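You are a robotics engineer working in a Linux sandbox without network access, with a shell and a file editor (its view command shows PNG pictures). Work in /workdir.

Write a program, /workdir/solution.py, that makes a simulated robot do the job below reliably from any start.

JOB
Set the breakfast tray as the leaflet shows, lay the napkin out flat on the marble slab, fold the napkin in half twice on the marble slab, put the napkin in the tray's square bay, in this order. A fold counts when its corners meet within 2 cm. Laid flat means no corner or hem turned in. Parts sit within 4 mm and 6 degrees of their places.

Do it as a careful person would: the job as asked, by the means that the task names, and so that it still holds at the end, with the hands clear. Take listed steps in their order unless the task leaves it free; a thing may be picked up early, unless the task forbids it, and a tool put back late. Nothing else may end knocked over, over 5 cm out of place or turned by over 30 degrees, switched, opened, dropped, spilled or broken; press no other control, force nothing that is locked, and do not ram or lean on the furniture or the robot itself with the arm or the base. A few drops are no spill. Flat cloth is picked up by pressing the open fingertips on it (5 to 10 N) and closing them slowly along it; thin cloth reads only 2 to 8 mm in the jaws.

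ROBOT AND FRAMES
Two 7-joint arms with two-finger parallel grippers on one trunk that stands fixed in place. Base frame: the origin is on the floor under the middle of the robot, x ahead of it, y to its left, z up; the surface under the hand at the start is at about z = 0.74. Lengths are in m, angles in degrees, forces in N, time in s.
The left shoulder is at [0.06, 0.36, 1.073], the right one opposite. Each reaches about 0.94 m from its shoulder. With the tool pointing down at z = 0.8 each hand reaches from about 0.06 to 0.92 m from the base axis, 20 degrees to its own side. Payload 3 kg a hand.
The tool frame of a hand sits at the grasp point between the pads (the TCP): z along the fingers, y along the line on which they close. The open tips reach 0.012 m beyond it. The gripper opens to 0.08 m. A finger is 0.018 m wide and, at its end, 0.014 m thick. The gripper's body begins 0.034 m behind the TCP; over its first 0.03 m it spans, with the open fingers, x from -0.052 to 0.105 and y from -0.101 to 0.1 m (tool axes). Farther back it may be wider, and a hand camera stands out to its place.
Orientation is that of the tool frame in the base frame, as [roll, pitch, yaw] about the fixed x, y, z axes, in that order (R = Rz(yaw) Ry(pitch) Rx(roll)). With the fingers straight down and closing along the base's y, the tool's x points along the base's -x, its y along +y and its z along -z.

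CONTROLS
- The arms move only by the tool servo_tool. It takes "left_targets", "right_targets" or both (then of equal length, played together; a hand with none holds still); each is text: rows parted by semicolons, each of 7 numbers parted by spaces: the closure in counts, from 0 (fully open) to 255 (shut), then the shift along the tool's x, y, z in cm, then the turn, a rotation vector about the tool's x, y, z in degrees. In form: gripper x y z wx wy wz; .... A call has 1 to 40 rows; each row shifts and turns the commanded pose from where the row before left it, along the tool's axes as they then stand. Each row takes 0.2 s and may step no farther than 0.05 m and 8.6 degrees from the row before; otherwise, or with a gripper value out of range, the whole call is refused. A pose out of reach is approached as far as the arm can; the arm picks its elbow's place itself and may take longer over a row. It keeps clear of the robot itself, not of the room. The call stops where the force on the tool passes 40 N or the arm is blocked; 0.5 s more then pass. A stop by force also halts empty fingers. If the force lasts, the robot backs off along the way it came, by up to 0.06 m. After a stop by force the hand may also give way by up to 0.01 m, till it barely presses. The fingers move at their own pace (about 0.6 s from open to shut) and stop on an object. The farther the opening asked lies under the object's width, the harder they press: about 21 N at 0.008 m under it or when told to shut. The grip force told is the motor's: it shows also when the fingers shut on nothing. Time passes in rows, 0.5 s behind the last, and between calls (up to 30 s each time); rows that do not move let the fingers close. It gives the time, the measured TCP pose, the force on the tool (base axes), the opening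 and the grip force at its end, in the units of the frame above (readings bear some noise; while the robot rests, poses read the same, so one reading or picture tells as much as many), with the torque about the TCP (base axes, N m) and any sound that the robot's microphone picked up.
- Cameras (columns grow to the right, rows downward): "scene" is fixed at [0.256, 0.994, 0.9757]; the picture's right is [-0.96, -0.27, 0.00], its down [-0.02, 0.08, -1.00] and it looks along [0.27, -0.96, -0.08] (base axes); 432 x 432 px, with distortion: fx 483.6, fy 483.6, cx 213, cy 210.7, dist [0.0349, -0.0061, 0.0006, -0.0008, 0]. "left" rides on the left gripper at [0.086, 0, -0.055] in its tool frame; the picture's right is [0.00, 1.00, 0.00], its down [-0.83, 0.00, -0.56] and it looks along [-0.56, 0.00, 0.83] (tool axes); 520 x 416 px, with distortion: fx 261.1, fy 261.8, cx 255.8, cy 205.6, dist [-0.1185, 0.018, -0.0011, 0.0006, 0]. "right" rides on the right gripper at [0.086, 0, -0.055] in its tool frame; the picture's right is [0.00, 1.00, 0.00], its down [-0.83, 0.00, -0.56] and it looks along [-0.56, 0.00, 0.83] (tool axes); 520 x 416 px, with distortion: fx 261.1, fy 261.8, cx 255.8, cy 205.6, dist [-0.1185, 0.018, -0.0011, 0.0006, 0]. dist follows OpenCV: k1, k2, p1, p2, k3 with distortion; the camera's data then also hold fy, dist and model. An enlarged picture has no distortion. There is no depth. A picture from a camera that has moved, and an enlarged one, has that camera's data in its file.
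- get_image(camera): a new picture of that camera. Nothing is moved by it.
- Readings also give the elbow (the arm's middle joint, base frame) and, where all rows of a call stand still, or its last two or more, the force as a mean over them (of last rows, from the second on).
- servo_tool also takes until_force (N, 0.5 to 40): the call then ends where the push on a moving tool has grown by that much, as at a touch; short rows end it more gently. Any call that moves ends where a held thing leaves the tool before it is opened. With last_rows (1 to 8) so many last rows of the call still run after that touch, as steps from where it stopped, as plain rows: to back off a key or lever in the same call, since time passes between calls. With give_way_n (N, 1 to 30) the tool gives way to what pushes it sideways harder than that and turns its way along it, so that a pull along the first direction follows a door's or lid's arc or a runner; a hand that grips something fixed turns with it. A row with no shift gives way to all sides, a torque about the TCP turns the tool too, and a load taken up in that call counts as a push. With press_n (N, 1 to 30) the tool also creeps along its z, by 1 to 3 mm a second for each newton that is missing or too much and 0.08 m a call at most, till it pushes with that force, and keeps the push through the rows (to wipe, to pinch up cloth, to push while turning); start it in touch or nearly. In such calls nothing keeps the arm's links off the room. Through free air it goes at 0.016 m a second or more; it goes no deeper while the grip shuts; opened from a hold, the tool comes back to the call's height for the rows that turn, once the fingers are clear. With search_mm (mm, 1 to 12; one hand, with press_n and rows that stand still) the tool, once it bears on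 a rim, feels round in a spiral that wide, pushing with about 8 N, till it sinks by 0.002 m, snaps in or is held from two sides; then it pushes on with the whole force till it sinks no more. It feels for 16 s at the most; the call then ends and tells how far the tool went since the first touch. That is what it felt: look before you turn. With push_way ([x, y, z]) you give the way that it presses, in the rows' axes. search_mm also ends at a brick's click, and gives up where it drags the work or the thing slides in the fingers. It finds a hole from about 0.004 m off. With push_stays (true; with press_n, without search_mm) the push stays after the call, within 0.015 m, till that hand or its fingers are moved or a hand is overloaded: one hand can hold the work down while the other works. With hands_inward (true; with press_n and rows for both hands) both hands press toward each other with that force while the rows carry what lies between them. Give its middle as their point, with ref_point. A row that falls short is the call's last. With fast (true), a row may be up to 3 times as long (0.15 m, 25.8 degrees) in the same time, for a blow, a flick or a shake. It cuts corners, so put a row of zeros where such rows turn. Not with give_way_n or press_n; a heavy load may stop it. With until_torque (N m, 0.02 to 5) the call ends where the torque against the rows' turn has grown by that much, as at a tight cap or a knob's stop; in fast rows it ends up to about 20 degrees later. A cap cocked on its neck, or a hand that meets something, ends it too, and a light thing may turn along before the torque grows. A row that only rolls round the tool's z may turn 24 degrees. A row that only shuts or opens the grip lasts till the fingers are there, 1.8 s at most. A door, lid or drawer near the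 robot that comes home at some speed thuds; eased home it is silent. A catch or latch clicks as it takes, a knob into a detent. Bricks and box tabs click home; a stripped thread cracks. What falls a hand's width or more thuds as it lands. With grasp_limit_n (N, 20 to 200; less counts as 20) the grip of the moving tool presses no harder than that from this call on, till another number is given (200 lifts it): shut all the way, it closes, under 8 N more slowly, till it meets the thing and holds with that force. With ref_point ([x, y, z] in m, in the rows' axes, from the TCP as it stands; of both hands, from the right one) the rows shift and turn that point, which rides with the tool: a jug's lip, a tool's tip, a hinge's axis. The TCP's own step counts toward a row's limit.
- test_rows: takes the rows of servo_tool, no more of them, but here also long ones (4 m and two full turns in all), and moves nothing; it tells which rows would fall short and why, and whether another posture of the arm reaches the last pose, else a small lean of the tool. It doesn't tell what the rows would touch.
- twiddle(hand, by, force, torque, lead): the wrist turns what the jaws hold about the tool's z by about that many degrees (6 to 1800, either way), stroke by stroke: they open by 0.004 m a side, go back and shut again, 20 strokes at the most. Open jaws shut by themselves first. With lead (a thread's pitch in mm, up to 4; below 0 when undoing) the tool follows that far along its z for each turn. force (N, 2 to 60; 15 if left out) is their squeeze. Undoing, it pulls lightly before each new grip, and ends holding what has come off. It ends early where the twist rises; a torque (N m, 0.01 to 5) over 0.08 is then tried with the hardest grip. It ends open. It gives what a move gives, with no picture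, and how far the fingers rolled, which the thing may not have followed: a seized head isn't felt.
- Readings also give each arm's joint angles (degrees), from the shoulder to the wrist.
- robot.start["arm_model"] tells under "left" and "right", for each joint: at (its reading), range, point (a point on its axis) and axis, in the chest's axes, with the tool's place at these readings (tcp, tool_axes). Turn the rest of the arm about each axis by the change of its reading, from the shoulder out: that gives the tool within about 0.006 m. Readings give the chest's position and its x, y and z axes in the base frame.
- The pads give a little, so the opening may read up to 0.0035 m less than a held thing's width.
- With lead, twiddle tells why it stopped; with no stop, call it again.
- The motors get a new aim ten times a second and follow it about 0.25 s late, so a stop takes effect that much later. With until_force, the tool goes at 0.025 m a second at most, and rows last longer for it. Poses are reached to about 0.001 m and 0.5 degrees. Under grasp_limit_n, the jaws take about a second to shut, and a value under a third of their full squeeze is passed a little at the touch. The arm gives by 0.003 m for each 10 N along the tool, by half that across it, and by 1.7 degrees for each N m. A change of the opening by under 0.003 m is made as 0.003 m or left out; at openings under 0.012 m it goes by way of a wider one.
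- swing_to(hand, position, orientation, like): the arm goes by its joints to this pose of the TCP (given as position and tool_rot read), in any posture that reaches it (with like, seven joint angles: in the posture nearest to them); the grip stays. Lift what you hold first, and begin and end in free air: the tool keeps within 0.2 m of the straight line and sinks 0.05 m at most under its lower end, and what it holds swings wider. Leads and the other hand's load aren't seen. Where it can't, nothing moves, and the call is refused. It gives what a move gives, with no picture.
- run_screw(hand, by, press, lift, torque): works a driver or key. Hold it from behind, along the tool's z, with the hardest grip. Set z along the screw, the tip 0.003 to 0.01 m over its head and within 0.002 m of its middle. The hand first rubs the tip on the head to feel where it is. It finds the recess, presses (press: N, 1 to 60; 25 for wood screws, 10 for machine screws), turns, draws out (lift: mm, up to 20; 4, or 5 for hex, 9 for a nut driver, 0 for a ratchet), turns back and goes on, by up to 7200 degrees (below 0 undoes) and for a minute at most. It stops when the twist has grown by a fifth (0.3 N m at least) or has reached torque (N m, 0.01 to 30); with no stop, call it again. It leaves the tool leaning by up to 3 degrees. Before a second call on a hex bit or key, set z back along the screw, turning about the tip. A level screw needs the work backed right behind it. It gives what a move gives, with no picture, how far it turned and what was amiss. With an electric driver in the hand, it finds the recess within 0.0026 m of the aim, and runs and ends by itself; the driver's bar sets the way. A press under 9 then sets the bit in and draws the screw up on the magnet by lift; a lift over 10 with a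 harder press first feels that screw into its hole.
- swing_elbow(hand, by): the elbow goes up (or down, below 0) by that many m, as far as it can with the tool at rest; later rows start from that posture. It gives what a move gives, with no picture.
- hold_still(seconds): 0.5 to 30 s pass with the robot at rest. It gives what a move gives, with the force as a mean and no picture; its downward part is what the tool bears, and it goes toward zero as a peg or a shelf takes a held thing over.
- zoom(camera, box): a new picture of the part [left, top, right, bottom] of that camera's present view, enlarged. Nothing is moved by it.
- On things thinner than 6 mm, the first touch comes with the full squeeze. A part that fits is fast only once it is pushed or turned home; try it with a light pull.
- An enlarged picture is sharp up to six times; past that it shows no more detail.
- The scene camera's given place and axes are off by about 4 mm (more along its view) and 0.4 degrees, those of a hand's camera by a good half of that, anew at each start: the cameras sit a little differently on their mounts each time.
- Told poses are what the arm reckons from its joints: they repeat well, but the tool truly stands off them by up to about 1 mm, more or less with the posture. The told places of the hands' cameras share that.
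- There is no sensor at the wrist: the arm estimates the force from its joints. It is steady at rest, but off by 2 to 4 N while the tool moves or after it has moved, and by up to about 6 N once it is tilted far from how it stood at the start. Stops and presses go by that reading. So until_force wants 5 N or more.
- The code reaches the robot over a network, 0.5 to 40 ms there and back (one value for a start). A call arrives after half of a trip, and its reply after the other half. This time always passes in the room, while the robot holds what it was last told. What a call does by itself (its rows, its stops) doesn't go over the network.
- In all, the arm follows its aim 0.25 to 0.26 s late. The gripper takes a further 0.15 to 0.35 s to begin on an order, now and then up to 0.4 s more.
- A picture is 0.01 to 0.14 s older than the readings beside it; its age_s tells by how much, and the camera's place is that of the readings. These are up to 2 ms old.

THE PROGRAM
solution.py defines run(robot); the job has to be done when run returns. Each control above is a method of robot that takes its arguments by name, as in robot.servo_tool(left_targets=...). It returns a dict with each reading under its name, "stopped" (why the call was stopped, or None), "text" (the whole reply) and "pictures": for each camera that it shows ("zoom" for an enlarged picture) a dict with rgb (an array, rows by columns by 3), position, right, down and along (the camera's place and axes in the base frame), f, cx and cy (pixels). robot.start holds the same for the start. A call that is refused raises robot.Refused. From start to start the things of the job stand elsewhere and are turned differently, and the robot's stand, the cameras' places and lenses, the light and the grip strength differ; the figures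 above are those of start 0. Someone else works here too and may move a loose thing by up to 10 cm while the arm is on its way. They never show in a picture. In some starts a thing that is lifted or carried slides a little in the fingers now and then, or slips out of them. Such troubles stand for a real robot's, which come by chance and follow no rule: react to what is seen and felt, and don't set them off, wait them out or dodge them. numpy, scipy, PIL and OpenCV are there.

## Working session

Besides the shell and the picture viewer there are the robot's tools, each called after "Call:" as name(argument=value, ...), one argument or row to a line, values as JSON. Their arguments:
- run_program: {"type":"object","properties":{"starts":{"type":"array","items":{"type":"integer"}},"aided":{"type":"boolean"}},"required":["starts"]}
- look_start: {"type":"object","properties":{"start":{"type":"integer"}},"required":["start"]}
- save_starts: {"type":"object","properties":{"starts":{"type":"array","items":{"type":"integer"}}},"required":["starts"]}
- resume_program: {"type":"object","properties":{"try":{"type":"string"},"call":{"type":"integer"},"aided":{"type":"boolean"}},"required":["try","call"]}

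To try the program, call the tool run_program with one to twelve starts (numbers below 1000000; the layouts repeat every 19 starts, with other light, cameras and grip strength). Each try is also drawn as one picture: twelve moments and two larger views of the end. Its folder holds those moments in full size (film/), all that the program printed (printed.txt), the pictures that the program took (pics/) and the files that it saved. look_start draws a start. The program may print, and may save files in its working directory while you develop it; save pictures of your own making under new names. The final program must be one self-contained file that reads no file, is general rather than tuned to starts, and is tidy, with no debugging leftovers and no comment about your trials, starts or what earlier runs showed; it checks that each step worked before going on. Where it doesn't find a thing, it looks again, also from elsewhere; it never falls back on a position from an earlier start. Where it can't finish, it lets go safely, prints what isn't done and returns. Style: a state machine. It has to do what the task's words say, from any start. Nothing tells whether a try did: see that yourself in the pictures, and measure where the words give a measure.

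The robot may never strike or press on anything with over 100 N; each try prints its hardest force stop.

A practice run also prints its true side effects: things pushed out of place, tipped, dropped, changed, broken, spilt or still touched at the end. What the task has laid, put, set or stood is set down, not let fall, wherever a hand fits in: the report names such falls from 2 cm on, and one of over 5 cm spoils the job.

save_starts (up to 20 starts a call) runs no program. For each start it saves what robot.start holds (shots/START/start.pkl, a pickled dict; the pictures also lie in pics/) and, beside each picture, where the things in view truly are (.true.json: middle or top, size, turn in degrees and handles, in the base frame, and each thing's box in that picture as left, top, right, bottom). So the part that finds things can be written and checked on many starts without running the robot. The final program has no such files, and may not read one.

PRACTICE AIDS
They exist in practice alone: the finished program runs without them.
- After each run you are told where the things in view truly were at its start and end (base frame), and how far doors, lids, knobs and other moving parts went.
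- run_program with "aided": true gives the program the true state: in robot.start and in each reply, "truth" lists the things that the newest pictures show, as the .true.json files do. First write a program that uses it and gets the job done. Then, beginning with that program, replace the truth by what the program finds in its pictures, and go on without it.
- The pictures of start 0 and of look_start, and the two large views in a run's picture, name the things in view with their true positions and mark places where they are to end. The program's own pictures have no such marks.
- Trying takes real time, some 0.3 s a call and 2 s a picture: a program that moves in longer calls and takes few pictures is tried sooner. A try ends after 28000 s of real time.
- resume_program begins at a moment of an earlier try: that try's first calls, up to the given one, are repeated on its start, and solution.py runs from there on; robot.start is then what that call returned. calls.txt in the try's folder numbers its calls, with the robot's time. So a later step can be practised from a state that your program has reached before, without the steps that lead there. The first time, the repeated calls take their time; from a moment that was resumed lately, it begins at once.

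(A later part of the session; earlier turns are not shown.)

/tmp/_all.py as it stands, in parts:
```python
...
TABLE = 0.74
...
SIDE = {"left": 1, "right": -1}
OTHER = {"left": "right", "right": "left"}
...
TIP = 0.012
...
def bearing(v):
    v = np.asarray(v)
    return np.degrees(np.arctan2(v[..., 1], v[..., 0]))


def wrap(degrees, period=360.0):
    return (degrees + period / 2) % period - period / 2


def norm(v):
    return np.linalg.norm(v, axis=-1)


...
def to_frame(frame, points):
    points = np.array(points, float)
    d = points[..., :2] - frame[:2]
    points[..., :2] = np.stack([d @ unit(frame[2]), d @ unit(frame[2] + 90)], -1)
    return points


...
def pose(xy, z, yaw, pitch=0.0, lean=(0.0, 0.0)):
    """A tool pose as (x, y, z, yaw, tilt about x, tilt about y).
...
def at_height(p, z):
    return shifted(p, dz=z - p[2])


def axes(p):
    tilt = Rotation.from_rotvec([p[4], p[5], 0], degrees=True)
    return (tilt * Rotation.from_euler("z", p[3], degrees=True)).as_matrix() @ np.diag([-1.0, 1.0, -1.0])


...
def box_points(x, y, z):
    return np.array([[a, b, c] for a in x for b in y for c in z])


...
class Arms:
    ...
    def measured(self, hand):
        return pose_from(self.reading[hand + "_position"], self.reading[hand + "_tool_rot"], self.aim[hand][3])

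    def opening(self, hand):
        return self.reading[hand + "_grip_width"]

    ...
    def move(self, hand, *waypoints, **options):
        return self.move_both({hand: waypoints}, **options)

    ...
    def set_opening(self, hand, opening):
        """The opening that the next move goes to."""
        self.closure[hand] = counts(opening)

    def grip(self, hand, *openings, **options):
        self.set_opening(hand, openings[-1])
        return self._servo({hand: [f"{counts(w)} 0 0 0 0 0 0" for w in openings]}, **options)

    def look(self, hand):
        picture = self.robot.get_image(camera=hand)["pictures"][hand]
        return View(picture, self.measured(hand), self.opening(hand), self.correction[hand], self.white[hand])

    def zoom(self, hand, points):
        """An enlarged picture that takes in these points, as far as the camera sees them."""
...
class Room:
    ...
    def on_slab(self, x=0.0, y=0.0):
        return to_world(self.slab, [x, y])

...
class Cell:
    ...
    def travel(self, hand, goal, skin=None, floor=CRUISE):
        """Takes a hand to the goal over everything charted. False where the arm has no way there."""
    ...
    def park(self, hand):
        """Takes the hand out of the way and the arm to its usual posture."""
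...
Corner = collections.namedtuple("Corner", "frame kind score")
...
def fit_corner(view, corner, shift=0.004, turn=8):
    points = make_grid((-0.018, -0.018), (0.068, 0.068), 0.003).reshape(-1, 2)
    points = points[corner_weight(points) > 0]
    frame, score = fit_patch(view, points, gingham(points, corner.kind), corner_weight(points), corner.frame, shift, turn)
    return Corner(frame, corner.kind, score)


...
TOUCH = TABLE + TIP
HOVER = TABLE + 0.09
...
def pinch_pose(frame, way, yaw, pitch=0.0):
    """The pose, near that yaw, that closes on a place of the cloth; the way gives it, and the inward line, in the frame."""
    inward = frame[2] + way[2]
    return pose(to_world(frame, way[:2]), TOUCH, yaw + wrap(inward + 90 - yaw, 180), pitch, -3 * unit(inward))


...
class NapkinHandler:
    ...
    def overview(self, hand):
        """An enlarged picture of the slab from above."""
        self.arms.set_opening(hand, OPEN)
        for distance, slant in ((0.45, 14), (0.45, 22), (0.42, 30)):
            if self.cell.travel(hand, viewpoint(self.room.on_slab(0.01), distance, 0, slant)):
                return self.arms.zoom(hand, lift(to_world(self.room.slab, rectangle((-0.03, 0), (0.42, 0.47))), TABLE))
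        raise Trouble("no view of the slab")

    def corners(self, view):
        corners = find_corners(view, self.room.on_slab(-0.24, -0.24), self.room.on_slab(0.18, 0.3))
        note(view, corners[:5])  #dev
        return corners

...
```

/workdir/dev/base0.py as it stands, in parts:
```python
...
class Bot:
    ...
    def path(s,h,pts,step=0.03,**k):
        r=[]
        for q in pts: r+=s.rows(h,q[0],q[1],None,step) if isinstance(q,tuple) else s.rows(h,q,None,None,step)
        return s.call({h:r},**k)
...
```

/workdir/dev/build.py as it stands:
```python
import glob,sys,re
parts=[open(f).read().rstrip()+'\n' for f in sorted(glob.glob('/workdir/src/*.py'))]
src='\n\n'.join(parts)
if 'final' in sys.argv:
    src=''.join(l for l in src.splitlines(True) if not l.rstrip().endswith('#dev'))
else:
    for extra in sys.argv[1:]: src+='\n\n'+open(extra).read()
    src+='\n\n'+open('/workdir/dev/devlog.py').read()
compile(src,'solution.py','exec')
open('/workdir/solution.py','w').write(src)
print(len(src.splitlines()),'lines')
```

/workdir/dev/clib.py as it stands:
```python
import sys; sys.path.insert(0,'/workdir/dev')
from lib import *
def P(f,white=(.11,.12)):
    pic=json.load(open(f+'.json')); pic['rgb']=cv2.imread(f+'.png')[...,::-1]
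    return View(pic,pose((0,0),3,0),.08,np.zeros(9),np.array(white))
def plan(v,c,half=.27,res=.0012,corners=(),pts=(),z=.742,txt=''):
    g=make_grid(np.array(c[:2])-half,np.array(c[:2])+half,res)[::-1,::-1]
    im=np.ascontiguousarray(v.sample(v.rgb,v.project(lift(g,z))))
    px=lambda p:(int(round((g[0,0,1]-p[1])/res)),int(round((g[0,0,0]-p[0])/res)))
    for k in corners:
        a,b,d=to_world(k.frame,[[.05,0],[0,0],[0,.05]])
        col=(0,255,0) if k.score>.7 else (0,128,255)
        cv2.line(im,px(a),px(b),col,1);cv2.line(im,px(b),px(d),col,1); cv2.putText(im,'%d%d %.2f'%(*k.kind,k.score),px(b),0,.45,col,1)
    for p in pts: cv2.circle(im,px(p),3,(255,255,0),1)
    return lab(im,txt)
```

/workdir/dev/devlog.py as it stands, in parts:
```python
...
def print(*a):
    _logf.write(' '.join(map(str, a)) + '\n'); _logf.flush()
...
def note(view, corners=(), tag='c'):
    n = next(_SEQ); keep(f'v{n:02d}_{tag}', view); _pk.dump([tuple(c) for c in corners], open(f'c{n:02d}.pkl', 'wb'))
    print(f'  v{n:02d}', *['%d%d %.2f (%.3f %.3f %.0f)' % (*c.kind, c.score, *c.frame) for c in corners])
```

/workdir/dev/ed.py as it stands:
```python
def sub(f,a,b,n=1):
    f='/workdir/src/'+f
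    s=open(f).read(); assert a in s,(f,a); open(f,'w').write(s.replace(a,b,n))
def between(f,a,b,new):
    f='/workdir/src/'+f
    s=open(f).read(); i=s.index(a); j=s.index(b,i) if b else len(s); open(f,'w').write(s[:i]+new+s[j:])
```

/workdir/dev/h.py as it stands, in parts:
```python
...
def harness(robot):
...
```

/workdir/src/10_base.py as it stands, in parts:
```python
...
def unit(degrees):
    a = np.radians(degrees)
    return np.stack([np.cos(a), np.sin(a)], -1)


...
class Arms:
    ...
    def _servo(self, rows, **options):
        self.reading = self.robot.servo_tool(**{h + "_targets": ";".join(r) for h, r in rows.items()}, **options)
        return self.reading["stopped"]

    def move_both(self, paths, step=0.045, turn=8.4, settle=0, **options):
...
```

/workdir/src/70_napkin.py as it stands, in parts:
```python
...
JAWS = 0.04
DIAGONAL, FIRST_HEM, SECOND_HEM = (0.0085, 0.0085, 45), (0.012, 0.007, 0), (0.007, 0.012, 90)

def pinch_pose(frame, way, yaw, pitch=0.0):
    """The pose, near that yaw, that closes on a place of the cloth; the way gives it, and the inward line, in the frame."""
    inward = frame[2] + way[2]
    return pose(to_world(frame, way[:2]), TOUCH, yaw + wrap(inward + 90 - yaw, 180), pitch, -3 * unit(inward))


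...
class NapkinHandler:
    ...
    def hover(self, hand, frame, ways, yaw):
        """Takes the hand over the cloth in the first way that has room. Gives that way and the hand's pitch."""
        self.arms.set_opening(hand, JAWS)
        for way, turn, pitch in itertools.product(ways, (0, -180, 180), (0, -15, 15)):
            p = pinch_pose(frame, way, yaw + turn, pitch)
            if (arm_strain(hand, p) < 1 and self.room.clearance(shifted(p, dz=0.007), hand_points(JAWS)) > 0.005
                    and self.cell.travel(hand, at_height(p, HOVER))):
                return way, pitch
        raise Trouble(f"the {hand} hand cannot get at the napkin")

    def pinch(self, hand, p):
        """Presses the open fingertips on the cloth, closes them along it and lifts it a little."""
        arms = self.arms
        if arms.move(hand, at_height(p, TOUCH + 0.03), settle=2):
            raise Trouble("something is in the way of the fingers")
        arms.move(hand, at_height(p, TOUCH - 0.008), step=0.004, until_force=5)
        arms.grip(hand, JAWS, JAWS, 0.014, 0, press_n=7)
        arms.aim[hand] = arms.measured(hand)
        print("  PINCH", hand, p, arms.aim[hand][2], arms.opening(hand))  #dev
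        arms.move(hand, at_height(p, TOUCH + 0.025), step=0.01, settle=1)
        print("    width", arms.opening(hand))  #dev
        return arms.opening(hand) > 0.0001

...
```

View /workdir/view/a.png

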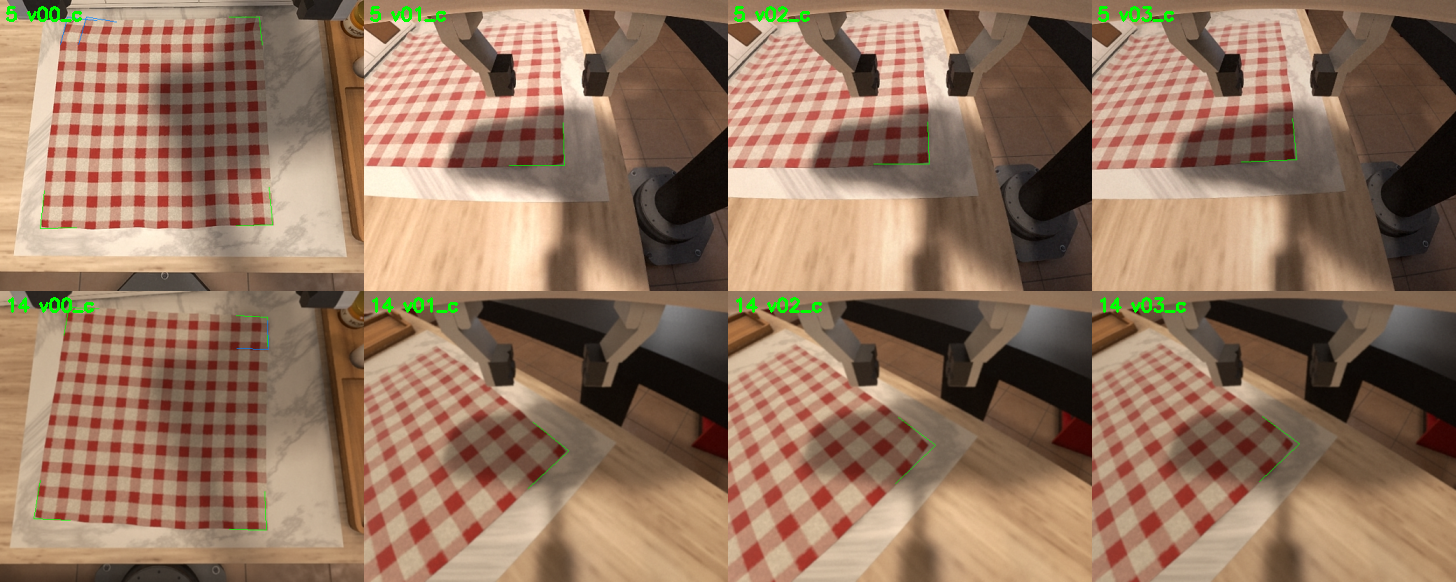

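```bash
cd /workdir && cat > dev/x_util.py <<'E'
def fingers(n, hand, tag):
    a = n.arms; t = a.measured(hand)
    note(a.zoom(hand, t[:3] + box_points((-.01, .01), (-.03, .03), (-.01, .03)) @ axes(t).T), (), tag)
def by_place(cs):
    cs = [c for c in cs if c.score > .62][:4]; m = np.mean([c.frame[:2] for c in cs], 0)
    return {('F' if c.frame[0] > m[0] else 'N') + ('L' if c.frame[1] > m[1] else 'R'): c for c in cs}
def truth(robot, hand):
    r = robot.get_image(camera=hand)
    return next((np.array(t['own_corners']) for t in r.get('truth', []) if t['name'] == 'napkin'), None)
E
cat > dev/x_pinch.py <<'E'
def run(robot):
    cell, n = harness(robot); a, room = cell.arms, cell.room
    C = by_place(n.corners(n.overview('right')))
    cell.park('right')
    VAR = [('d', .012, .04, 0), ('d', .012, .04, 1.5), ('d', .012, .03, 1.5), ('d', .022, .04, 0), ('d', .032, .04, 0), ('d', .025, .03, 0),
           ('h', .012, .04, 0), ('h', .012, .04, 1.5), ('h', .02, .04, 0), ('h', .03, .04, 0), ('h', .022, .028, 0), ('h', .01, .028, 1)]
    for hand, c in (('left', C['NL']), ('right', C['NR'])):
        s = SIDE[hand]
        for kind, d, w, roll in VAR:
            way = (d * .707, d * .707, 45) if kind == 'd' else ((.007, d, 90) if s > 0 else (d, .007, 0))
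            yaw = -s * (135 if kind == 'd' else 90)
            a.set_opening(hand, w)
            p = pinch_pose(c.frame, way, yaw)
            if a.aim[hand][2] > .9: cell.travel(hand, at_height(p, HOVER))
            else: a.move(hand, at_height(a.aim[hand], HOVER), at_height(p, HOVER), settle=2)
            c = fit_corner(a.look(hand), c, .018, 12)
            p = pinch_pose(c.frame, way, yaw); p[4:] *= roll / 3
            a.move(hand, at_height(p, TOUCH + .012), settle=2)
            a.move(hand, at_height(p, TOUCH - 0.008), step=0.004, until_force=5)
            a.grip(hand, w, w, 0.014, 0, press_n=7)
            z = a.measured(hand)[2]; a.aim[hand] = a.measured(hand); w0 = a.opening(hand)
            a.move(hand, at_height(p, TOUCH + 0.03), step=0.01, settle=1)
            T = truth(robot, hand); t = T[np.argmin(norm(T[:, :2] - p[:2]))]; m = a.measured(hand)
            rel = to_frame(np.array([*m[:2], c.frame[2] + way[2]]), t - [0, 0, m[2] - TIP]) * 1000
            if hand == 'left': fingers(n, hand, f'{kind}{d}_{w}_{roll}')
            w1 = a.opening(hand)
            a.move(hand, at_height(p, TOUCH + .004), step=.01)
            a.set_opening(hand, .03); a.move(hand, a.aim[hand], settle=3)
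            a.move(hand, at_height(a.aim[hand], TOUCH + .05), step=.02)
            T = truth(robot, hand); t2 = T[np.argmin(norm(T[:, :2] - p[:2]))]
            print('VAR', hand, c.kind, kind, d, w, roll, 'z %.4f w %.4f %.4f' % (z, w0, w1), 'tip', np.round(rel), 'after', np.round(to_frame(np.array([*m[:2], c.frame[2] + way[2]]), t2 - [0, 0, TABLE]) * 1000))
        cell.park(hand)
E
python3 dev/build.py dev/h.py dev/x_util.py dev/x_pinch.py
```

```text
1602 lines
```

Call:
resume_program(
  try="019_start5",
  call=286,
  aided=true,
)

```text
start 5: the program ran to its end; ended at 740 s after 290 calls; force stops 0; side effects: napkin on the floor; picture: runs/023_start5/film.png
truly, at the start (base frame, m): blue coffee beaker middle [0.81, 0.248, 0.773], turned 38.0 degrees; small honey pot middle [0.751, 0.333, 0.766], turned -120.0 degrees; yellow egg cup middle [0.634, 0.227, 0.763], turned -93.0 degrees; boiled egg middle [0.71, 0.234, 0.767], turned -140.0 degrees; salt shaker middle [0.544, 0.224, 0.769], turned 178.0 degrees; pepper shaker middle [0.489, 0.233, 0.769], turned -145.0 degrees; napkin middle [0.638, -0.044, 0.756], its own corners [[0.654, -0.016, 0.741], [0.733, -0.039, 0.743], [0.705, -0.144, 0.742], [0.497, 0.008, 0.741]], 34% lying open; marble slab top [0.645, -0.06, 0.74], turned 90.0 degrees; tray's square bay top [0.571, -0.406, 0.747], turned -90.0 degrees; short roof peg middle [0.5, 0.697, 0.767], turned -90.0 degrees; short roof peg middle [0.545, 0.697, 0.767], turned -90.0 degrees; fat ball middle [0.505, 0.61, 0.781], turned -90.0 degrees; fat ball middle [0.505, 0.53, 0.781], turned -90.0 degrees; joinery board middle [0.63, 0.775, 0.759], turned -90.0 degrees; feeder floor middle [0.685, 0.775, 0.776], turned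 -90.0 degrees; fat ball middle [0.505, 0.45, 0.781], turned -90.0 degrees
truly, at the end (base frame, m): blue coffee beaker middle [0.777, -0.478, 0.78], turned -111.0 degrees; small honey pot middle [0.776, -0.335, 0.773], turned 136.0 degrees; yellow egg cup middle [0.761, -0.405, 0.77], turned -123.0 degrees; boiled egg middle [0.761, -0.405, 0.802], turned 161.0 degrees; salt shaker middle [0.705, -0.335, 0.776], turned 148.0 degrees; pepper shaker middle [0.705, -0.476, 0.776], turned 155.0 degrees; green butter pot middle [0.701, -0.406, 0.761], turned 7.0 degrees; napkin middle [0.431, -0.102, 0.01], its own corners [[0.523, 0.015, 0.001], [0.397, -0.27, 0.007], [0.494, -0.239, 0.001], [0.487, 0.055, 0.007]], 35% lying open; marble slab top [0.645, -0.06, 0.74], turned 90.0 degrees; tray's square bay top [0.571, -0.406, 0.747], turned -90.0 degrees; slotted plant pot middle [0.505, -0.61, 0.771], turned -90.0 degrees; slotted plant pot middle [0.505, -0.693, 0.771], turned -90.0 degrees; level float middle [0.59, -0.605, 0.785], turned -90.0 degrees; slotted plant pot middle [0.505, -0.776, 0.771], turned -90.0 degrees; cork stopper middle [0.665, -0.603, 0.765], turned -90.0 degrees; red feeder roof middle [0.675, 0.5, 0.78], turned 0.0 degrees
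```

```bash
cd /workdir && grep -E "VAR|Error|Trouble" runs/023*/log.txt | cut -c1-200; python3 dev/see.py 6 0.45 "023_:v*"
```

```text
VAR left (0, 0) d 0.012 0.04 0 z 0.7537 w 0.0017 0.0017 tip [-0.  5.  8.] after [-21.  -2.  11.]
VAR left (0, 0) d 0.012 0.04 1.5 z 0.7536 w 0.0017 0.0018 tip [ 1. -1. 13.] after [-23.  -1.   9.]
VAR left (0, 0) d 0.012 0.03 1.5 z 0.7537 w 0.0015 0.0015 tip [1. 1. 1.] after [-9. -0.  8.]
VAR left (0, 0) d 0.022 0.04 0 z 0.7535 w 0.0018 0.0018 tip [ 1.  1. 16.] after [-24.   3.  14.]
VAR left (0, 0) d 0.032 0.04 0 z 0.7538 w 0.0018 0.0018 tip [ -8.  10. -12.] after [-37.   6.   1.]
VAR left (0, 0) d 0.025 0.03 0 z 0.7537 w 0.0000 0.0000 tip [-23.  -2. -28.] after [-23.  -2.   1.]
VAR left (0, 0) h 0.012 0.04 0 z 0.7538 w 0.0020 0.0020 tip [-0.  3.  0.] after [-16.   4.   1.]
VAR left (0, 0) h 0.012 0.04 1.5 z 0.7536 w 0.0000 0.0000 tip [-15.   3. -35.] after [-17.   3.  -8.]
VAR left (0, 0) h 0.02 0.04 0 z 0.7537 w 0.0020 0.0020 tip [ -5.   5. -12.] after [-16.   3. -25.]
VAR left (0, 0) h 0.03 0.04 0 z 0.7538 w 0.0000 0.0000 tip [-10.  -2. -67.] after [-10.  -3. -41.]
VAR left (0, 0) h 0.022 0.028 0 z 0.7538 w 0.0000 0.0000 tip [-14.  -4. -76.] after [-16.  -3. -48.]
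VAR left (0, 0) h 0.01 0.028 1 z 0.7535 w 0.0000 0.0000 tip [ -2. -10. -90.] after [  0. -11. -62.]
VAR right (0, 1) d 0.012 0.04 0 z 0.7532 w 0.0000 0.0000 tip [-25.  50. -28.] after [-23.  49.   0.]
VAR right (0, 1) d 0.012 0.04 1.5 z 0.7533 w 0.0020 0.0020 tip [-14.  21.   0.] after [-36.  23.   0.]
VAR right (0, 1) d 0.012 0.03 1.5 z 0.7533 w 0.0020 0.0020 tip [-14.  18.   2.] after [-35.  21.  -2.]
VAR right (0, 1) d 0.022 0.04 0 z 0.7533 w 0.0022 0.0022 tip [-14.  13.   1.] after [-30.  16.   0.]
VAR right (0, 1) d 0.032 0.04 0 z 0.7534 w 0.0022 0.0022 tip [-32.   9. -13.] after [-62.  28.  -3.]
VAR right (0, 1) d 0.025 0.03 0 z 0.7534 w 0.0027 0.0027 tip [-33.  14. -14.] after [-41.  17.  -4.]
VAR right (0, 1) h 0.012 0.04 0 z 0.7533 w 0.0018 0.0018 tip [-30.   6. -18.] after [-36.   3. -24.]
VAR right (0, 1) h 0.012 0.04 1.5 z 0.7537 w 0.0021 0.0020 tip [-61.  -1. -46.] after [-54.  -7. -58.]
VAR right (0, 1) h 0.02 0.04 0 z 0.7535 w 0.0018 0.0018 tip [-48. -15. -55.] after [-53. -18. -77.]
VAR right (0, 1) h 0.03 0.04 0 z 0.7534 w 0.0020 0.0020 tip [-45. -27. -75.] after [-44. -17. -96.]
VAR right (0, 1) h 0.022 0.028 0 z 0.7534 w 0.0015 0.0015 tip [-57. -16. -78.] after [ -39.  -47. -733.]
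VAR right (0, 1) h 0.01 0.028 1 z 0.7482 w 0.0000 0.0000 tip [ -26.  -69. -763.] after [ -26.  -69. -733.]
```

View /workdir/view/a.png

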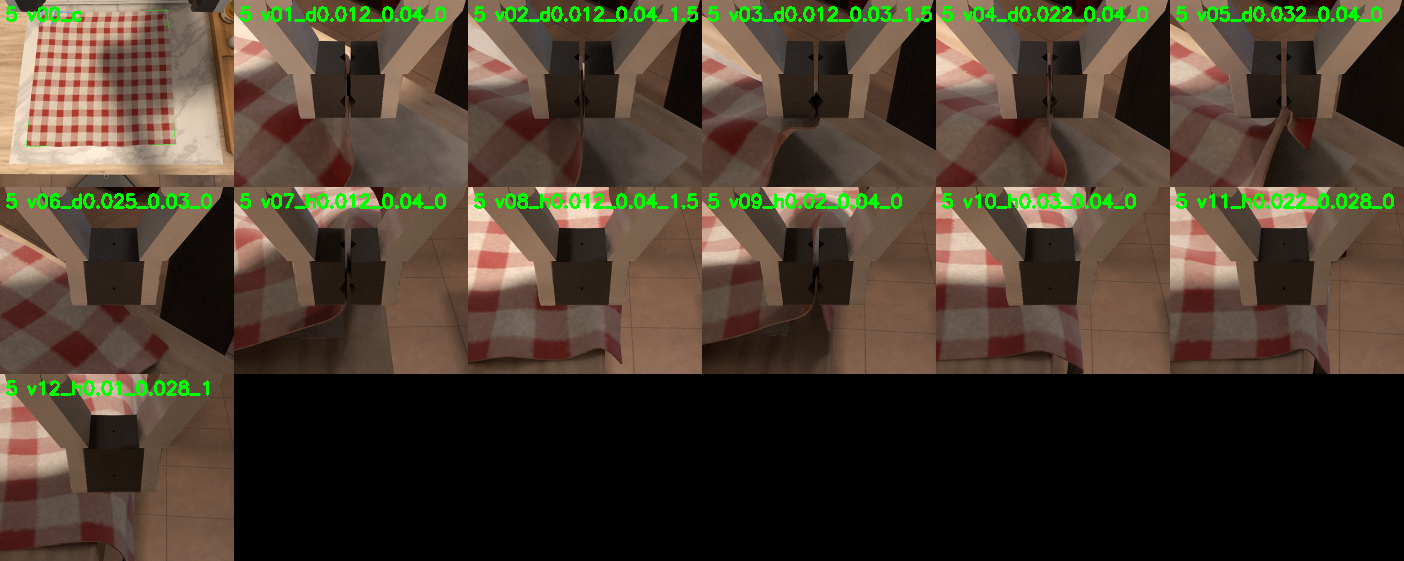

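```bash
cd /workdir && cat > dev/x_pinch.py <<'E'
def run(robot):
    cell, n = harness(robot); a, room = cell.arms, cell.room
    home = room.on_slab(-.025, .02)
    VAR = [('d', .014, 0, .04, 0), ('h', .012, .007, .04, 0), ('d', .02, 0, .04, 0), ('h', .018, .009, .05, 0), ('d', .008, 0, .04, 0), ('h', .012, .004, .05, 0), ('d', .014, 0, .04, 1),
           ('d', .018, 0, .05, 0), ('h', .008, .009, .04, 0), ('d', .018, 0, .05, 1), ('d', .014, 0, .04, -1), ('d', .026, 0, .05, 0)]
    hand = 'left' if room.slab[0] < .6 else 'right'; s = SIDE[hand]
    cell.park(OTHER[hand]); a.set_opening(hand, .04)
    cell.travel(hand, pose(home, TABLE + .12, -s * 90))
    for kind, d, v, w, roll in VAR:
        T = truth(robot, hand); m = T[:, :2].mean(0); i = 0 if s > 0 else 1
        c = Corner(np.array([*T[i, :2], bearing(T[i + 1, :2] - T[i, :2])]), None, 1)
        way = (d * .707, d * .707, 45) if kind == 'd' else ((v, d, 90) if s > 0 else (d, v, 0))
        yaw = -s * (135 if kind == 'd' else 90)
        a.set_opening(hand, w)
        p = pinch_pose(c.frame, way, yaw); p[4:] *= roll / 3
        a.move(hand, at_height(p, TOUCH + .04), at_height(p, TOUCH + .012), settle=2)
        a.move(hand, at_height(p, TOUCH - 0.008), step=0.004, until_force=5)
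        a.grip(hand, w, w, 0.014, 0, press_n=7)
        z = a.measured(hand)[2]; a.aim[hand] = a.measured(hand); w0 = a.opening(hand)
        a.move(hand, at_height(p, TOUCH + 0.03), step=0.01, settle=1)
        t = truth(robot, hand)[i]; m = a.measured(hand); F = np.array([*m[:2], c.frame[2] + way[2]])
        rel = to_frame(F, t - [0, 0, m[2] - TIP]) * 1000
        w1 = a.opening(hand)
        a.move(hand, at_height(p, TOUCH + .004), step=.01)
        a.set_opening(hand, .03); a.move(hand, a.aim[hand], settle=3)
        a.move(hand, at_height(a.aim[hand], TOUCH + .05), step=.02)
        T = truth(robot, hand); mid = T[:, :2].mean(0)
        print('VAR', hand, kind, d, v, w, roll, 'z %.4f w %.4f %.4f' % (z, w0, w1), 'tip', np.round(rel), 'after', np.round(to_frame(F, T[i] - [0, 0, TABLE]) * 1000), 'off', np.round((mid - home) * 1000), round(c.frame[2]))
        a.set_opening(hand, .07); q = pose(mid, TOUCH + .012, -s * 90)
        a.move(hand, at_height(q, TOUCH + .05), q, settle=1)
        a.move(hand, at_height(q, TOUCH - 0.008), step=0.004, until_force=5)
        turn = -wrap(c.frame[2], 90)
        a.move(hand, pose(home, a.aim[hand][2], -s * 90 + turn), step=.008, turn=2, press_n=4, settle=1); a.aim[hand] = a.measured(hand)
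        a.move(hand, at_height(a.aim[hand], TOUCH + .05))
E
python3 dev/build.py dev/h.py dev/x_util.py dev/x_pinch.py
```

```text
1604 lines
```

Call:
resume_program(
  try="019_start5",
  call=286,
  aided=true,
)

```text
start 5: the program ran to its end; ended at 650 s after 171 calls; force stops 0; side effects: none; picture: runs/024_start5/film.png
truly, at the start (base frame, m): blue coffee beaker middle [0.81, 0.248, 0.773], turned 38.0 degrees; small honey pot middle [0.751, 0.333, 0.766], turned -120.0 degrees; yellow egg cup middle [0.634, 0.227, 0.763], turned -93.0 degrees; boiled egg middle [0.71, 0.234, 0.767], turned -140.0 degrees; salt shaker middle [0.544, 0.224, 0.769], turned 178.0 degrees; pepper shaker middle [0.489, 0.233, 0.769], turned -145.0 degrees; napkin middle [0.638, -0.044, 0.756], its own corners [[0.654, -0.016, 0.741], [0.733, -0.039, 0.743], [0.705, -0.144, 0.742], [0.497, 0.008, 0.741]], 34% lying open; marble slab top [0.645, -0.06, 0.74], turned 90.0 degrees; tray's square bay top [0.571, -0.406, 0.747], turned -90.0 degrees; short roof peg middle [0.5, 0.697, 0.767], turned -90.0 degrees; short roof peg middle [0.545, 0.697, 0.767], turned -90.0 degrees; fat ball middle [0.505, 0.61, 0.781], turned -90.0 degrees; fat ball middle [0.505, 0.53, 0.781], turned -90.0 degrees; joinery board middle [0.63, 0.775, 0.759], turned -90.0 degrees; feeder floor middle [0.685, 0.775, 0.776], turned -90.0 degrees; fat ball middle [0.505, 0.45, 0.781], turned -90.0 degrees
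truly, at the end (base frame, m): blue coffee beaker middle [0.777, -0.478, 0.78], turned -111.0 degrees; small honey pot middle [0.776, -0.335, 0.773], turned 136.0 degrees; yellow egg cup middle [0.761, -0.405, 0.77], turned -123.0 degrees; boiled egg middle [0.761, -0.405, 0.802], turned 161.0 degrees; salt shaker middle [0.705, -0.335, 0.776], turned 148.0 degrees; pepper shaker middle [0.705, -0.476, 0.776], turned 155.0 degrees; green butter pot middle [0.701, -0.406, 0.761], turned 7.0 degrees; napkin middle [0.611, -0.047, 0.741], its own corners [[0.444, 0.104, 0.741], [0.499, -0.175, 0.741], [0.775, -0.2, 0.75], [0.756, 0.101, 0.747]], 95% lying open; marble slab top [0.645, -0.06, 0.74], turned 90.0 degrees; tray's square bay top [0.571, -0.406, 0.747], turned -90.0 degrees; breakfast leaflet middle [0.913, -0.038, 0.873], turned -89.0 degrees; fat ball middle [0.505, 0.53, 0.781], turned -90.0 degrees; fat ball middle [0.505, 0.61, 0.781], turned -90.0 degrees; fat ball middle [0.505, 0.45, 0.781], turned -90.0 degrees; short roof peg middle [0.5, 0.697, 0.767], turned -90.0 degrees; short roof peg middle [0.545, 0.697, 0.767], turned -90.0 degrees
```

Call:
resume_program(
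  try="020_start14",
  call=500,
  aided=true,
)

```text
start 14: the program ran to its end; ended at 971 s after 173 calls; force stops 2, the hardest at 40 N; side effects: none; picture: runs/025_start14/film.png
truly, at the start (base frame, m): blue coffee beaker middle [0.377, 0.318, 0.773], turned 169.0 degrees; small honey pot middle [0.515, 0.179, 0.766], turned 90.0 degrees; yellow egg cup middle [0.602, 0.244, 0.763], turned -98.0 degrees; boiled egg middle [0.398, 0.233, 0.767], turned -148.0 degrees; salt shaker middle [0.496, 0.252, 0.769], turned -28.0 degrees; pepper shaker middle [0.653, 0.354, 0.769], turned -22.0 degrees; green butter pot middle [0.453, 0.33, 0.754], turned 93.0 degrees; napkin middle [0.494, -0.045, 0.753], its own corners [[0.527, -0.013, 0.741], [0.595, -0.073, 0.741], [0.525, -0.192, 0.741], [0.347, 0.01, 0.741]], 38% lying open; marble slab top [0.545, -0.06, 0.74], turned 90.0 degrees; tray's square bay top [0.471, -0.406, 0.747], turned -90.0 degrees; wooden egg rest middle [0.51, 0.32, 0.749], turned -90.0 degrees; red feeder roof middle [0.575, 0.5, 0.78], turned 0.0 degrees; fat ball middle [0.405, 0.45, 0.781], turned -90.0 degrees; breakfast tray middle [0.538, -0.406, 0.756], turned -90.0 degrees; breakfast leaflet middle [0.814, 0.033, 0.873], turned -85.0 degrees; fat ball middle [0.405, 0.53, 0.781], turned -90.0 degrees
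truly, at the end (base frame, m): blue coffee beaker middle [0.676, -0.477, 0.78], turned 19.0 degrees; small honey pot middle [0.676, -0.335, 0.773], turned 153.0 degrees; yellow egg cup middle [0.661, -0.406, 0.77], turned -111.0 degrees; boiled egg middle [0.661, -0.406, 0.802], turned 152.0 degrees; salt shaker middle [0.606, -0.336, 0.776], turned -118.0 degrees; pepper shaker middle [0.605, -0.475, 0.776], turned -22.0 degrees; green butter pot middle [0.6, -0.405, 0.761], turned -162.0 degrees; napkin middle [0.508, -0.036, 0.741], its own corners [[0.366, 0.096, 0.741], [0.362, -0.203, 0.741], [0.687, -0.18, 0.744], [0.639, 0.127, 0.752]], 95% lying open; marble slab top [0.545, -0.06, 0.74], turned 90.0 degrees; tray's square bay top [0.471, -0.406, 0.747], turned -90.0 degrees; breakfast leaflet middle [0.814, 0.033, 0.873], turned -85.0 degrees; slotted plant pot middle [0.405, -0.61, 0.771], turned -90.0 degrees; level float middle [0.49, -0.605, 0.785], turned -90.0 degrees; slotted plant pot middle [0.405, -0.693, 0.771], turned -90.0 degrees; cork stopper middle [0.565, -0.603, 0.765], turned -90.0 degrees; clear sight tube middle [0.635, -0.605, 0.774], turned -90.0 degrees
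```

```bash
cd /workdir && grep -hE "VAR|Error|Trouble" runs/02[45]*/log.txt | cut -c1-200
```

```text
VAR right d 0.014 0 0.04 0 z 0.7535 w 0.0021 0.0020 tip [ 0.  1. -1.] after [-10.  -3.   1.] off [10.  1.] 0
VAR right h 0.012 0.007 0.04 0 z 0.7536 w 0.0021 0.0021 tip [ -3. -11. -14.] after [-29. -14.   1.] off [-4. -7.] -1
VAR right d 0.02 0 0.04 0 z 0.7534 w 0.0022 0.0022 tip [-1.  2. -4.] after [-18.  -2.   1.] off [-8. -8.] -2
VAR right h 0.018 0.009 0.05 0 z 0.7534 w 0.0027 0.0027 tip [-0.  6.  4.] after [-15.  -2.   1.] off [-9. -8.] -2
VAR right d 0.008 0 0.04 0 z 0.7534 w 0.0022 0.0021 tip [-0.  1.  1.] after [-18.  -0.   1.] off [-12. -10.] -5
VAR right h 0.012 0.004 0.05 0 z 0.7538 w 0.0088 0.0021 tip [-0.  6.  5.] after [-14.  -1.   1.] off [-14. -11.] -2
VAR right d 0.014 0 0.04 1 z 0.7533 w 0.0022 0.0022 tip [-1.  2.  4.] after [-18.  -1.   1.] off [-14. -11.] -4
VAR right d 0.018 0 0.05 0 z 0.7536 w 0.0085 0.0085 tip [-3.  2. -0.] after [-14.  -3.   1.] off [-12. -13.] -3
VAR right h 0.008 0.009 0.04 0 z 0.7535 w 0.0031 0.0029 tip [-0.  3. -2.] after [-8.  0.  1.] off [-12.  -8.] -2
VAR right d 0.018 0 0.05 1 z 0.7541 w 0.0062 0.0020 tip [  1.   3. -13.] after [-12.   0.   1.] off [-7. -6.] -5
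VAR right d 0.014 0 0.04 -1 z 0.7543 w 0.0021 0.0021 tip [  1.   1. -13.] after [-12.  -2.   1.] off [-5. -5.] -4
VAR right d 0.026 0 0.05 0 z 0.7543 w 0.0020 0.0020 tip [ -5.   4. -17.] after [-18.   2.   1.] off [-2. -1.] -4
VAR left d 0.014 0 0.04 0 z 0.7531 w 0.0018 0.0018 tip [ 0. -2.  1.] after [-28.  -3.   1.] off [-6. 24.] -93
VAR left h 0.012 0.007 0.04 0 z 0.7533 w 0.0018 0.0018 tip [1. 9. 1.] after [-13.  13.   1.] off [-5.  9.] -91
VAR left d 0.02 0 0.04 0 z 0.7531 w 0.0018 0.0018 tip [-0. -1. -2.] after [-26.   4.   1.] off [-11.  14.] -90
VAR left h 0.018 0.009 0.05 0 z 0.7551 w 0.0027 0.0024 tip [1. 6. 2.] after [-15.  15.   7.] off [-8. 12.] -91
VAR left d 0.008 0 0.04 0 z 0.7530 w 0.0018 0.0018 tip [ 1. -6.  0.] after [-16.  -6.   6.] off [-11.  11.] -92
VAR left h 0.012 0.004 0.05 0 z 0.7532 w 0.0021 0.0021 tip [ 1.  3. -0.] after [-17.   5.   1.] off [-13.  11.] -90
VAR left d 0.014 0 0.04 1 z 0.7532 w 0.0105 0.0018 tip [0. 3. 2.] after [-20.   0.   4.] off [-12.  10.] -89
VAR left d 0.018 0 0.05 0 z 0.7529 w 0.0021 0.0021 tip [ 0. -3.  5.] after [-36.  -1.   2.] off [-26.  23.] -89
VAR left h 0.008 0.009 0.04 0 z 0.7531 w 0.0021 0.0021 tip [ 1. 10.  8.] after [-10.  13.   1.] off [-9.  7.] -90
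VAR left d 0.018 0 0.05 1 z 0.7533 w 0.0246 0.0018 tip [ 1.  0. -2.] after [-18.  -2.   1.] off [-12.   9.] -89
VAR left d 0.014 0 0.04 -1 z 0.7531 w 0.0021 0.0018 tip [ 0. -5. -0.] after [-28.   1.   3.] off [-19.  17.] -89
VAR left d 0.026 0 0.05 0 z 0.7535 w 0.0021 0.0021 tip [  5.  -4. -12.] after [-22.   3.   1.] off [-13.  12.] -90
```

```bash
cd /workdir && sed -n '501,$p' runs/025_start14/calls.txt | grep -vE "s (servo_tool|get_image|test_rows)$" | head; sed -n '501,530p' runs/025_start14/calls.txt | tr '\n' ';'; cat runs/025_start14/printed.txt | head -5; grep SHORT runs/025_start14/log.txt | head -3
```

```text
501 750.4 s get_image;502 750.6 s test_rows;503 756.1 s servo_tool;504 756.2 s test_rows;505 762.7 s servo_tool;506 762.7 s get_image;507 765.2 s servo_tool;508 766.6 s servo_tool;509 769.0 s servo_tool;510 770.3 s servo_tool;511 770.3 s get_image;512 771.4 s servo_tool;513 773.1 s servo_tool;514 774.2 s servo_tool;515 774.2 s get_image;516 776.5 s servo_tool;517 778.0 s servo_tool;518 779.5 s servo_tool;519 780.4 s servo_tool;520 780.4 s get_image;521 782.5 s servo_tool;522 783.8 s servo_tool;523 786.1 s servo_tool;524 787.5 s servo_tool;525 787.5 s get_image;526 788.6 s servo_tool;527 790.3 s servo_tool;528 791.4 s servo_tool;529 791.4 s get_image;530 793.3 s servo_tool;
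```

```bash
cd /workdir && python3 - <<'E'
import sys; sys.path.insert(0,'/workdir/dev')
from ed import *
sub('70_napkin.py','(0.0085, 0.0085, 45), (0.012, 0.007, 0), (0.007, 0.012, 90)','(0.01, 0.01, 45), (0.012, 0.007, 0), (0.007, 0.012, 90)')
sub('70_napkin.py',', pitch, -3 * unit(inward))',', pitch)')
sub('70_napkin.py','JAWS, JAWS, 0.014, 0, press_n=7','JAWS, JAWS, 0.014, 0, 0, 0, press_n=7')
sub('10_base.py','''        return self.reading["stopped"]
''','''        if "40 N" in (self.reading["stopped"] or ""): print("HARD", self.reading["clock"], options, self.reading["stopped"][:150])  #dev
        return self.reading["stopped"]
''')
E
sed -i '1,/^def run/{/^def run/!d}' dev/x_fold1.py; python3 dev/build.py dev/h.py dev/x_util.py dev/x_fold1.py
```

```text
1605 lines
```

Call:
resume_program(
  try="019_start5",
  call=286,
  aided=true,
)

```text
start 5: the program ran to its end; ended at 484 s after 60 calls; force stops 0; side effects: none; picture: runs/026_start5/film.png
truly, at the start (base frame, m): blue coffee beaker middle [0.81, 0.248, 0.773], turned 38.0 degrees; small honey pot middle [0.751, 0.333, 0.766], turned -120.0 degrees; yellow egg cup middle [0.634, 0.227, 0.763], turned -93.0 degrees; boiled egg middle [0.71, 0.234, 0.767], turned -140.0 degrees; salt shaker middle [0.544, 0.224, 0.769], turned 178.0 degrees; pepper shaker middle [0.489, 0.233, 0.769], turned -145.0 degrees; napkin middle [0.638, -0.044, 0.756], its own corners [[0.654, -0.016, 0.741], [0.733, -0.039, 0.743], [0.705, -0.144, 0.742], [0.497, 0.008, 0.741]], 34% lying open; marble slab top [0.645, -0.06, 0.74], turned 90.0 degrees; tray's square bay top [0.571, -0.406, 0.747], turned -90.0 degrees; short roof peg middle [0.5, 0.697, 0.767], turned -90.0 degrees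; short roof peg middle [0.545, 0.697, 0.767], turned -90.0 degrees; fat ball middle [0.505, 0.61, 0.781], turned -90.0 degrees; fat ball middle [0.505, 0.53, 0.781], turned -90.0 degrees; joinery board middle [0.63, 0.775, 0.759], turned -90.0 degrees; feeder floor middle [0.685, 0.775, 0.776], turned -90.0 degrees; fat ball middle [0.505, 0.45, 0.781], turned -90.0 degrees
truly, at the end (base frame, m): blue coffee beaker middle [0.777, -0.478, 0.78], turned -111.0 degrees; small honey pot middle [0.776, -0.335, 0.773], turned 136.0 degrees; yellow egg cup middle [0.761, -0.405, 0.77], turned -123.0 degrees; boiled egg middle [0.761, -0.405, 0.802], turned 161.0 degrees; salt shaker middle [0.705, -0.335, 0.776], turned 148.0 degrees; pepper shaker middle [0.705, -0.476, 0.776], turned 155.0 degrees; green butter pot middle [0.701, -0.406, 0.761], turned 7.0 degrees; napkin middle [0.642, -0.039, 0.742], its own corners [[0.726, 0.122, 0.744], [0.716, -0.194, 0.756], [0.717, -0.194, 0.741], [0.707, 0.113, 0.743]], 51% lying open; marble slab top [0.645, -0.06, 0.74], turned 90.0 degrees; tray's square bay top [0.571, -0.406, 0.747], turned -90.0 degrees; fat ball middle [0.505, 0.61, 0.781], turned -90.0 degrees; red feeder roof middle [0.675, 0.5, 0.78], turned 0.0 degrees; breakfast leaflet middle [0.913, -0.038, 0.873], turned -89.0 degrees; wooden egg rest middle [0.61, 0.32, 0.749], turned -90.0 degrees; joinery board middle [0.63, 0.775, 0.759], turned -90.0 degrees
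```

Call:
resume_program(
  try="020_start14",
  call=500,
  aided=true,
)

```text
start 14: the program ran to its end; ended at 824 s after 66 calls; force stops 0; side effects: none; picture: runs/027_start14/film.png
truly, at the start (base frame, m): blue coffee beaker middle [0.377, 0.318, 0.773], turned 169.0 degrees; small honey pot middle [0.515, 0.179, 0.766], turned 90.0 degrees; yellow egg cup middle [0.602, 0.244, 0.763], turned -98.0 degrees; boiled egg middle [0.398, 0.233, 0.767], turned -148.0 degrees; salt shaker middle [0.496, 0.252, 0.769], turned -28.0 degrees; pepper shaker middle [0.653, 0.354, 0.769], turned -22.0 degrees; green butter pot middle [0.453, 0.33, 0.754], turned 93.0 degrees; napkin middle [0.494, -0.045, 0.753], its own corners [[0.527, -0.013, 0.741], [0.595, -0.073, 0.741], [0.525, -0.192, 0.741], [0.347, 0.01, 0.741]], 38% lying open; marble slab top [0.545, -0.06, 0.74], turned 90.0 degrees; tray's square bay top [0.471, -0.406, 0.747], turned -90.0 degrees; wooden egg rest middle [0.51, 0.32, 0.749], turned -90.0 degrees; red feeder roof middle [0.575, 0.5, 0.78], turned 0.0 degrees; fat ball middle [0.405, 0.45, 0.781], turned -90.0 degrees; breakfast tray middle [0.538, -0.406, 0.756], turned -90.0 degrees; breakfast leaflet middle [0.814, 0.033, 0.873], turned -85.0 degrees; fat ball middle [0.405, 0.53, 0.781], turned -90.0 degrees
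truly, at the end (base frame, m): blue coffee beaker middle [0.676, -0.477, 0.78], turned 19.0 degrees; small honey pot middle [0.676, -0.335, 0.773], turned 153.0 degrees; yellow egg cup middle [0.661, -0.406, 0.77], turned -111.0 degrees; boiled egg middle [0.661, -0.406, 0.802], turned 152.0 degrees; salt shaker middle [0.606, -0.336, 0.776], turned -118.0 degrees; pepper shaker middle [0.605, -0.475, 0.776], turned -22.0 degrees; green butter pot middle [0.6, -0.405, 0.761], turned -162.0 degrees; napkin middle [0.53, -0.057, 0.742], its own corners [[0.587, 0.102, 0.758], [0.609, -0.205, 0.754], [0.614, -0.217, 0.744], [0.598, 0.093, 0.75]], 51% lying open; marble slab top [0.545, -0.06, 0.74], turned 90.0 degrees; tray's square bay top [0.471, -0.406, 0.747], turned -90.0 degrees; fat ball middle [0.405, 0.53, 0.781], turned -90.0 degrees; fat ball middle [0.405, 0.45, 0.781], turned -90.0 degrees; red feeder roof middle [0.575, 0.5, 0.78], turned 0.0 degrees; joinery board middle [0.53, 0.775, 0.759], turned -90.0 degrees; wooden egg rest middle [0.51, 0.32, 0.749], turned -90.0 degrees; breakfast leaflet middle [0.814, 0.033, 0.873], turned -85.0 degrees
```

```bash
cd /workdir && python3 dev/see.py 6 0.55 026_:*_held*,*_up*,*_k[13]*,*_end*,*_open*,*_fold1*,v1[6-9]_c* 027_:*_held*,*_up*,*_k[13]*,*_end*,*_open*,*_fold1*,v1[6-9]_c*; grep -hE "NAP|PINCH|  v|^    [lr]|Error|Trouble|HARD|span" runs/02[67]*/log.txt | cut -c1-170
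```

```text
  v00 01 0.98 (0.482 -0.188 2) 00 0.96 (0.474 0.131 271) 11 0.89 (0.801 -0.188 92) 10 0.67 (0.798 0.128 173) 10 0.58 (0.798 0.096 170)
  v01 00 0.97 (0.476 0.134 269)
  PINCH left [  0.4883   0.127    0.752  -90.528   -0.       0.    ] 0.7537 0.002
  v02 01 0.96 (0.477 -0.189 3)
  PINCH right [ 0.4882 -0.1815  0.752  92.592  -0.      0.    ] 0.7535 0.002
  v03
NAP held [[0.488, 0.132, 0.766], [0.488, -0.188, 0.762], [0.779, -0.191, 0.751], [0.77, 0.117, 0.747]] 0.93 0.775
span 0.3085142010140246
NAP up [[0.475, 0.128, 0.88], [0.474, -0.193, 0.875], [0.703, -0.194, 0.751], [0.696, 0.107, 0.747]] 0.74 0.889
  v06 10 0.42 (0.697 0.128 186)
  v07 11 0.43 (0.697 -0.196 81)
NAP k0 [[0.575, 0.126, 0.858], [0.572, -0.194, 0.855], [0.703, -0.194, 0.751], [0.696, 0.107, 0.747]] 0.53 0.867
    left [  0.707    0.1201 174.372 ] 0.90303797
    right [ 0.7061 -0.1906 91.968 ] 0.9114202
NAP k1 [[0.634, 0.125, 0.823], [0.632, -0.196, 0.819], [0.703, -0.194, 0.751], [0.696, 0.107, 0.747]] 0.48 0.832
  v10 10 0.91 (0.708 0.119 174)
    right [ 0.7061 -0.1901 93.408 ] 0.9494562
NAP k2 [[0.669, 0.125, 0.787], [0.667, -0.196, 0.788], [0.704, -0.195, 0.751], [0.696, 0.107, 0.747]] 0.46 0.8
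    left [  0.7075   0.1179 171.78  ] 0.7251508
    right [ 0.7073 -0.1901 95.424 ] 0.91640466
NAP k3 [[0.689, 0.123, 0.765], [0.688, -0.197, 0.763], [0.705, -0.195, 0.751], [0.696, 0.107, 0.747]] 0.45 0.775
  v13 10 0.78 (0.708 0.122 178)
    right [ 0.7206 -0.1931 88.224 ] 0.7043446
NAP k4 [[0.693, 0.122, 0.748], [0.707, -0.197, 0.746], [0.716, -0.194, 0.741], [0.696, 0.106, 0.746]] 0.46 0.758
    left [  0.722    0.1269 185.316 ] 0.78624845
    right [ 0.7383 -0.1986 86.496 ] 0.7923855
  v15
  v16
NAP open [[0.68, 0.12, 0.757], [0.694, -0.198, 0.743], [0.716, -0.194, 0.746], [0.705, 0.11, 0.747]] 0.46 0.757
  v18 00 0.95 (0.725 0.124 181) 00 0.86 (0.558 0.127 265) 10 0.84 (0.734 -0.194 93) 01 0.73 (0.565 -0.204 4) 01 0.50 (0.742 0.020 95)
NAP fold1 [[0.726, 0.122, 0.744], [0.716, -0.194, 0.756], [0.717, -0.194, 0.741], [0.707, 0.113, 0.743]] 0.51 0.756
  v00 01 0.99 (0.363 -0.182 -1) 00 0.97 (0.376 0.136 268) 11 0.96 (0.682 -0.204 87) 10 0.75 (0.699 0.119 176) 01 0.55 (0.626 -0.202 -1)
  v01 00 0.97 (0.378 0.137 267)
  PINCH left [   0.3872    0.1265    0.752  -138.216    -0.        0.    ] 0.7534 0.0
  v02 00 0.97 (0.378 0.137 267)
  PINCH left [   0.3872    0.1265    0.752  -138.216    -0.        0.    ] 0.753 0.0015
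  v03 01 0.98 (0.354 -0.174 -1)
  PINCH right [  0.3643  -0.1642   0.752  133.56    -0.       0.    ] 0.7532 0.0018
  v04
NAP held [[0.386, 0.126, 0.761], [0.365, -0.165, 0.764], [0.667, -0.2, 0.744], [0.671, 0.111, 0.752]] 0.97 0.774
span 0.29167179068451293
NAP up [[0.376, 0.109, 0.877], [0.375, -0.182, 0.877], [0.607, -0.213, 0.744], [0.604, 0.094, 0.752]] 0.75 0.888
  v07 10 0.18 (0.569 0.144 191)
  v08 11 0.49 (0.597 -0.217 80)
NAP k0 [[0.449, 0.098, 0.856], [0.471, -0.193, 0.856], [0.612, -0.216, 0.744], [0.598, 0.094, 0.752]] 0.57 0.868
    left [  0.5555   0.1454 199.632 ] 0.2276609
    right [ 0.6107 -0.2154 91.584 ] 0.93094975
NAP k1 [[0.501, 0.1, 0.821], [0.532, -0.19, 0.825], [0.612, -0.216, 0.744], [0.598, 0.094, 0.752]] 0.51 0.834
  v11 10 0.22 (0.555 0.146 198)
    right [ 0.6111 -0.2154 93.024 ] 0.9471727
NAP k2 [[0.537, 0.103, 0.787], [0.568, -0.186, 0.789], [0.612, -0.216, 0.744], [0.598, 0.094, 0.752]] 0.51 0.799
    left [  0.5905   0.127  202.224 ] 0.48955542
    right [ 0.6119 -0.2159 93.888 ] 0.87081856
NAP k3 [[0.556, 0.105, 0.762], [0.588, -0.183, 0.765], [0.612, -0.215, 0.744], [0.6, 0.095, 0.752]] 0.52 0.774
  v14 10 0.65 (0.570 0.122 188)
    right [ 0.6119 -0.2178 97.488 ] 0.49356347
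NAP k4 [[0.56, 0.095, 0.745], [0.594, -0.193, 0.747], [0.614, -0.217, 0.744], [0.596, 0.09, 0.751]] 0.5 0.757
    left [  0.5801   0.1062 181.2   ] 0.66960657
    right [ 0.6205 -0.2211 82.656 ] 0.6557481
  v16
  v17
NAP open [[0.579, 0.093, 0.762], [0.599, -0.196, 0.753], [0.614, -0.217, 0.744], [0.598, 0.091, 0.752]] 0.51 0.762
  v19 01 0.91 (0.444 0.108 269) 10 0.90 (0.617 -0.207 96) 11 0.87 (0.463 -0.221 6) 00 0.77 (0.591 0.113 185) 10 0.51 (0.445 -0.003 -1)
NAP fold1 [[0.587, 0.102, 0.758], [0.609, -0.205, 0.754], [0.614, -0.217, 0.744], [0.598, 0.093, 0.75]] 0.51 0.758
```

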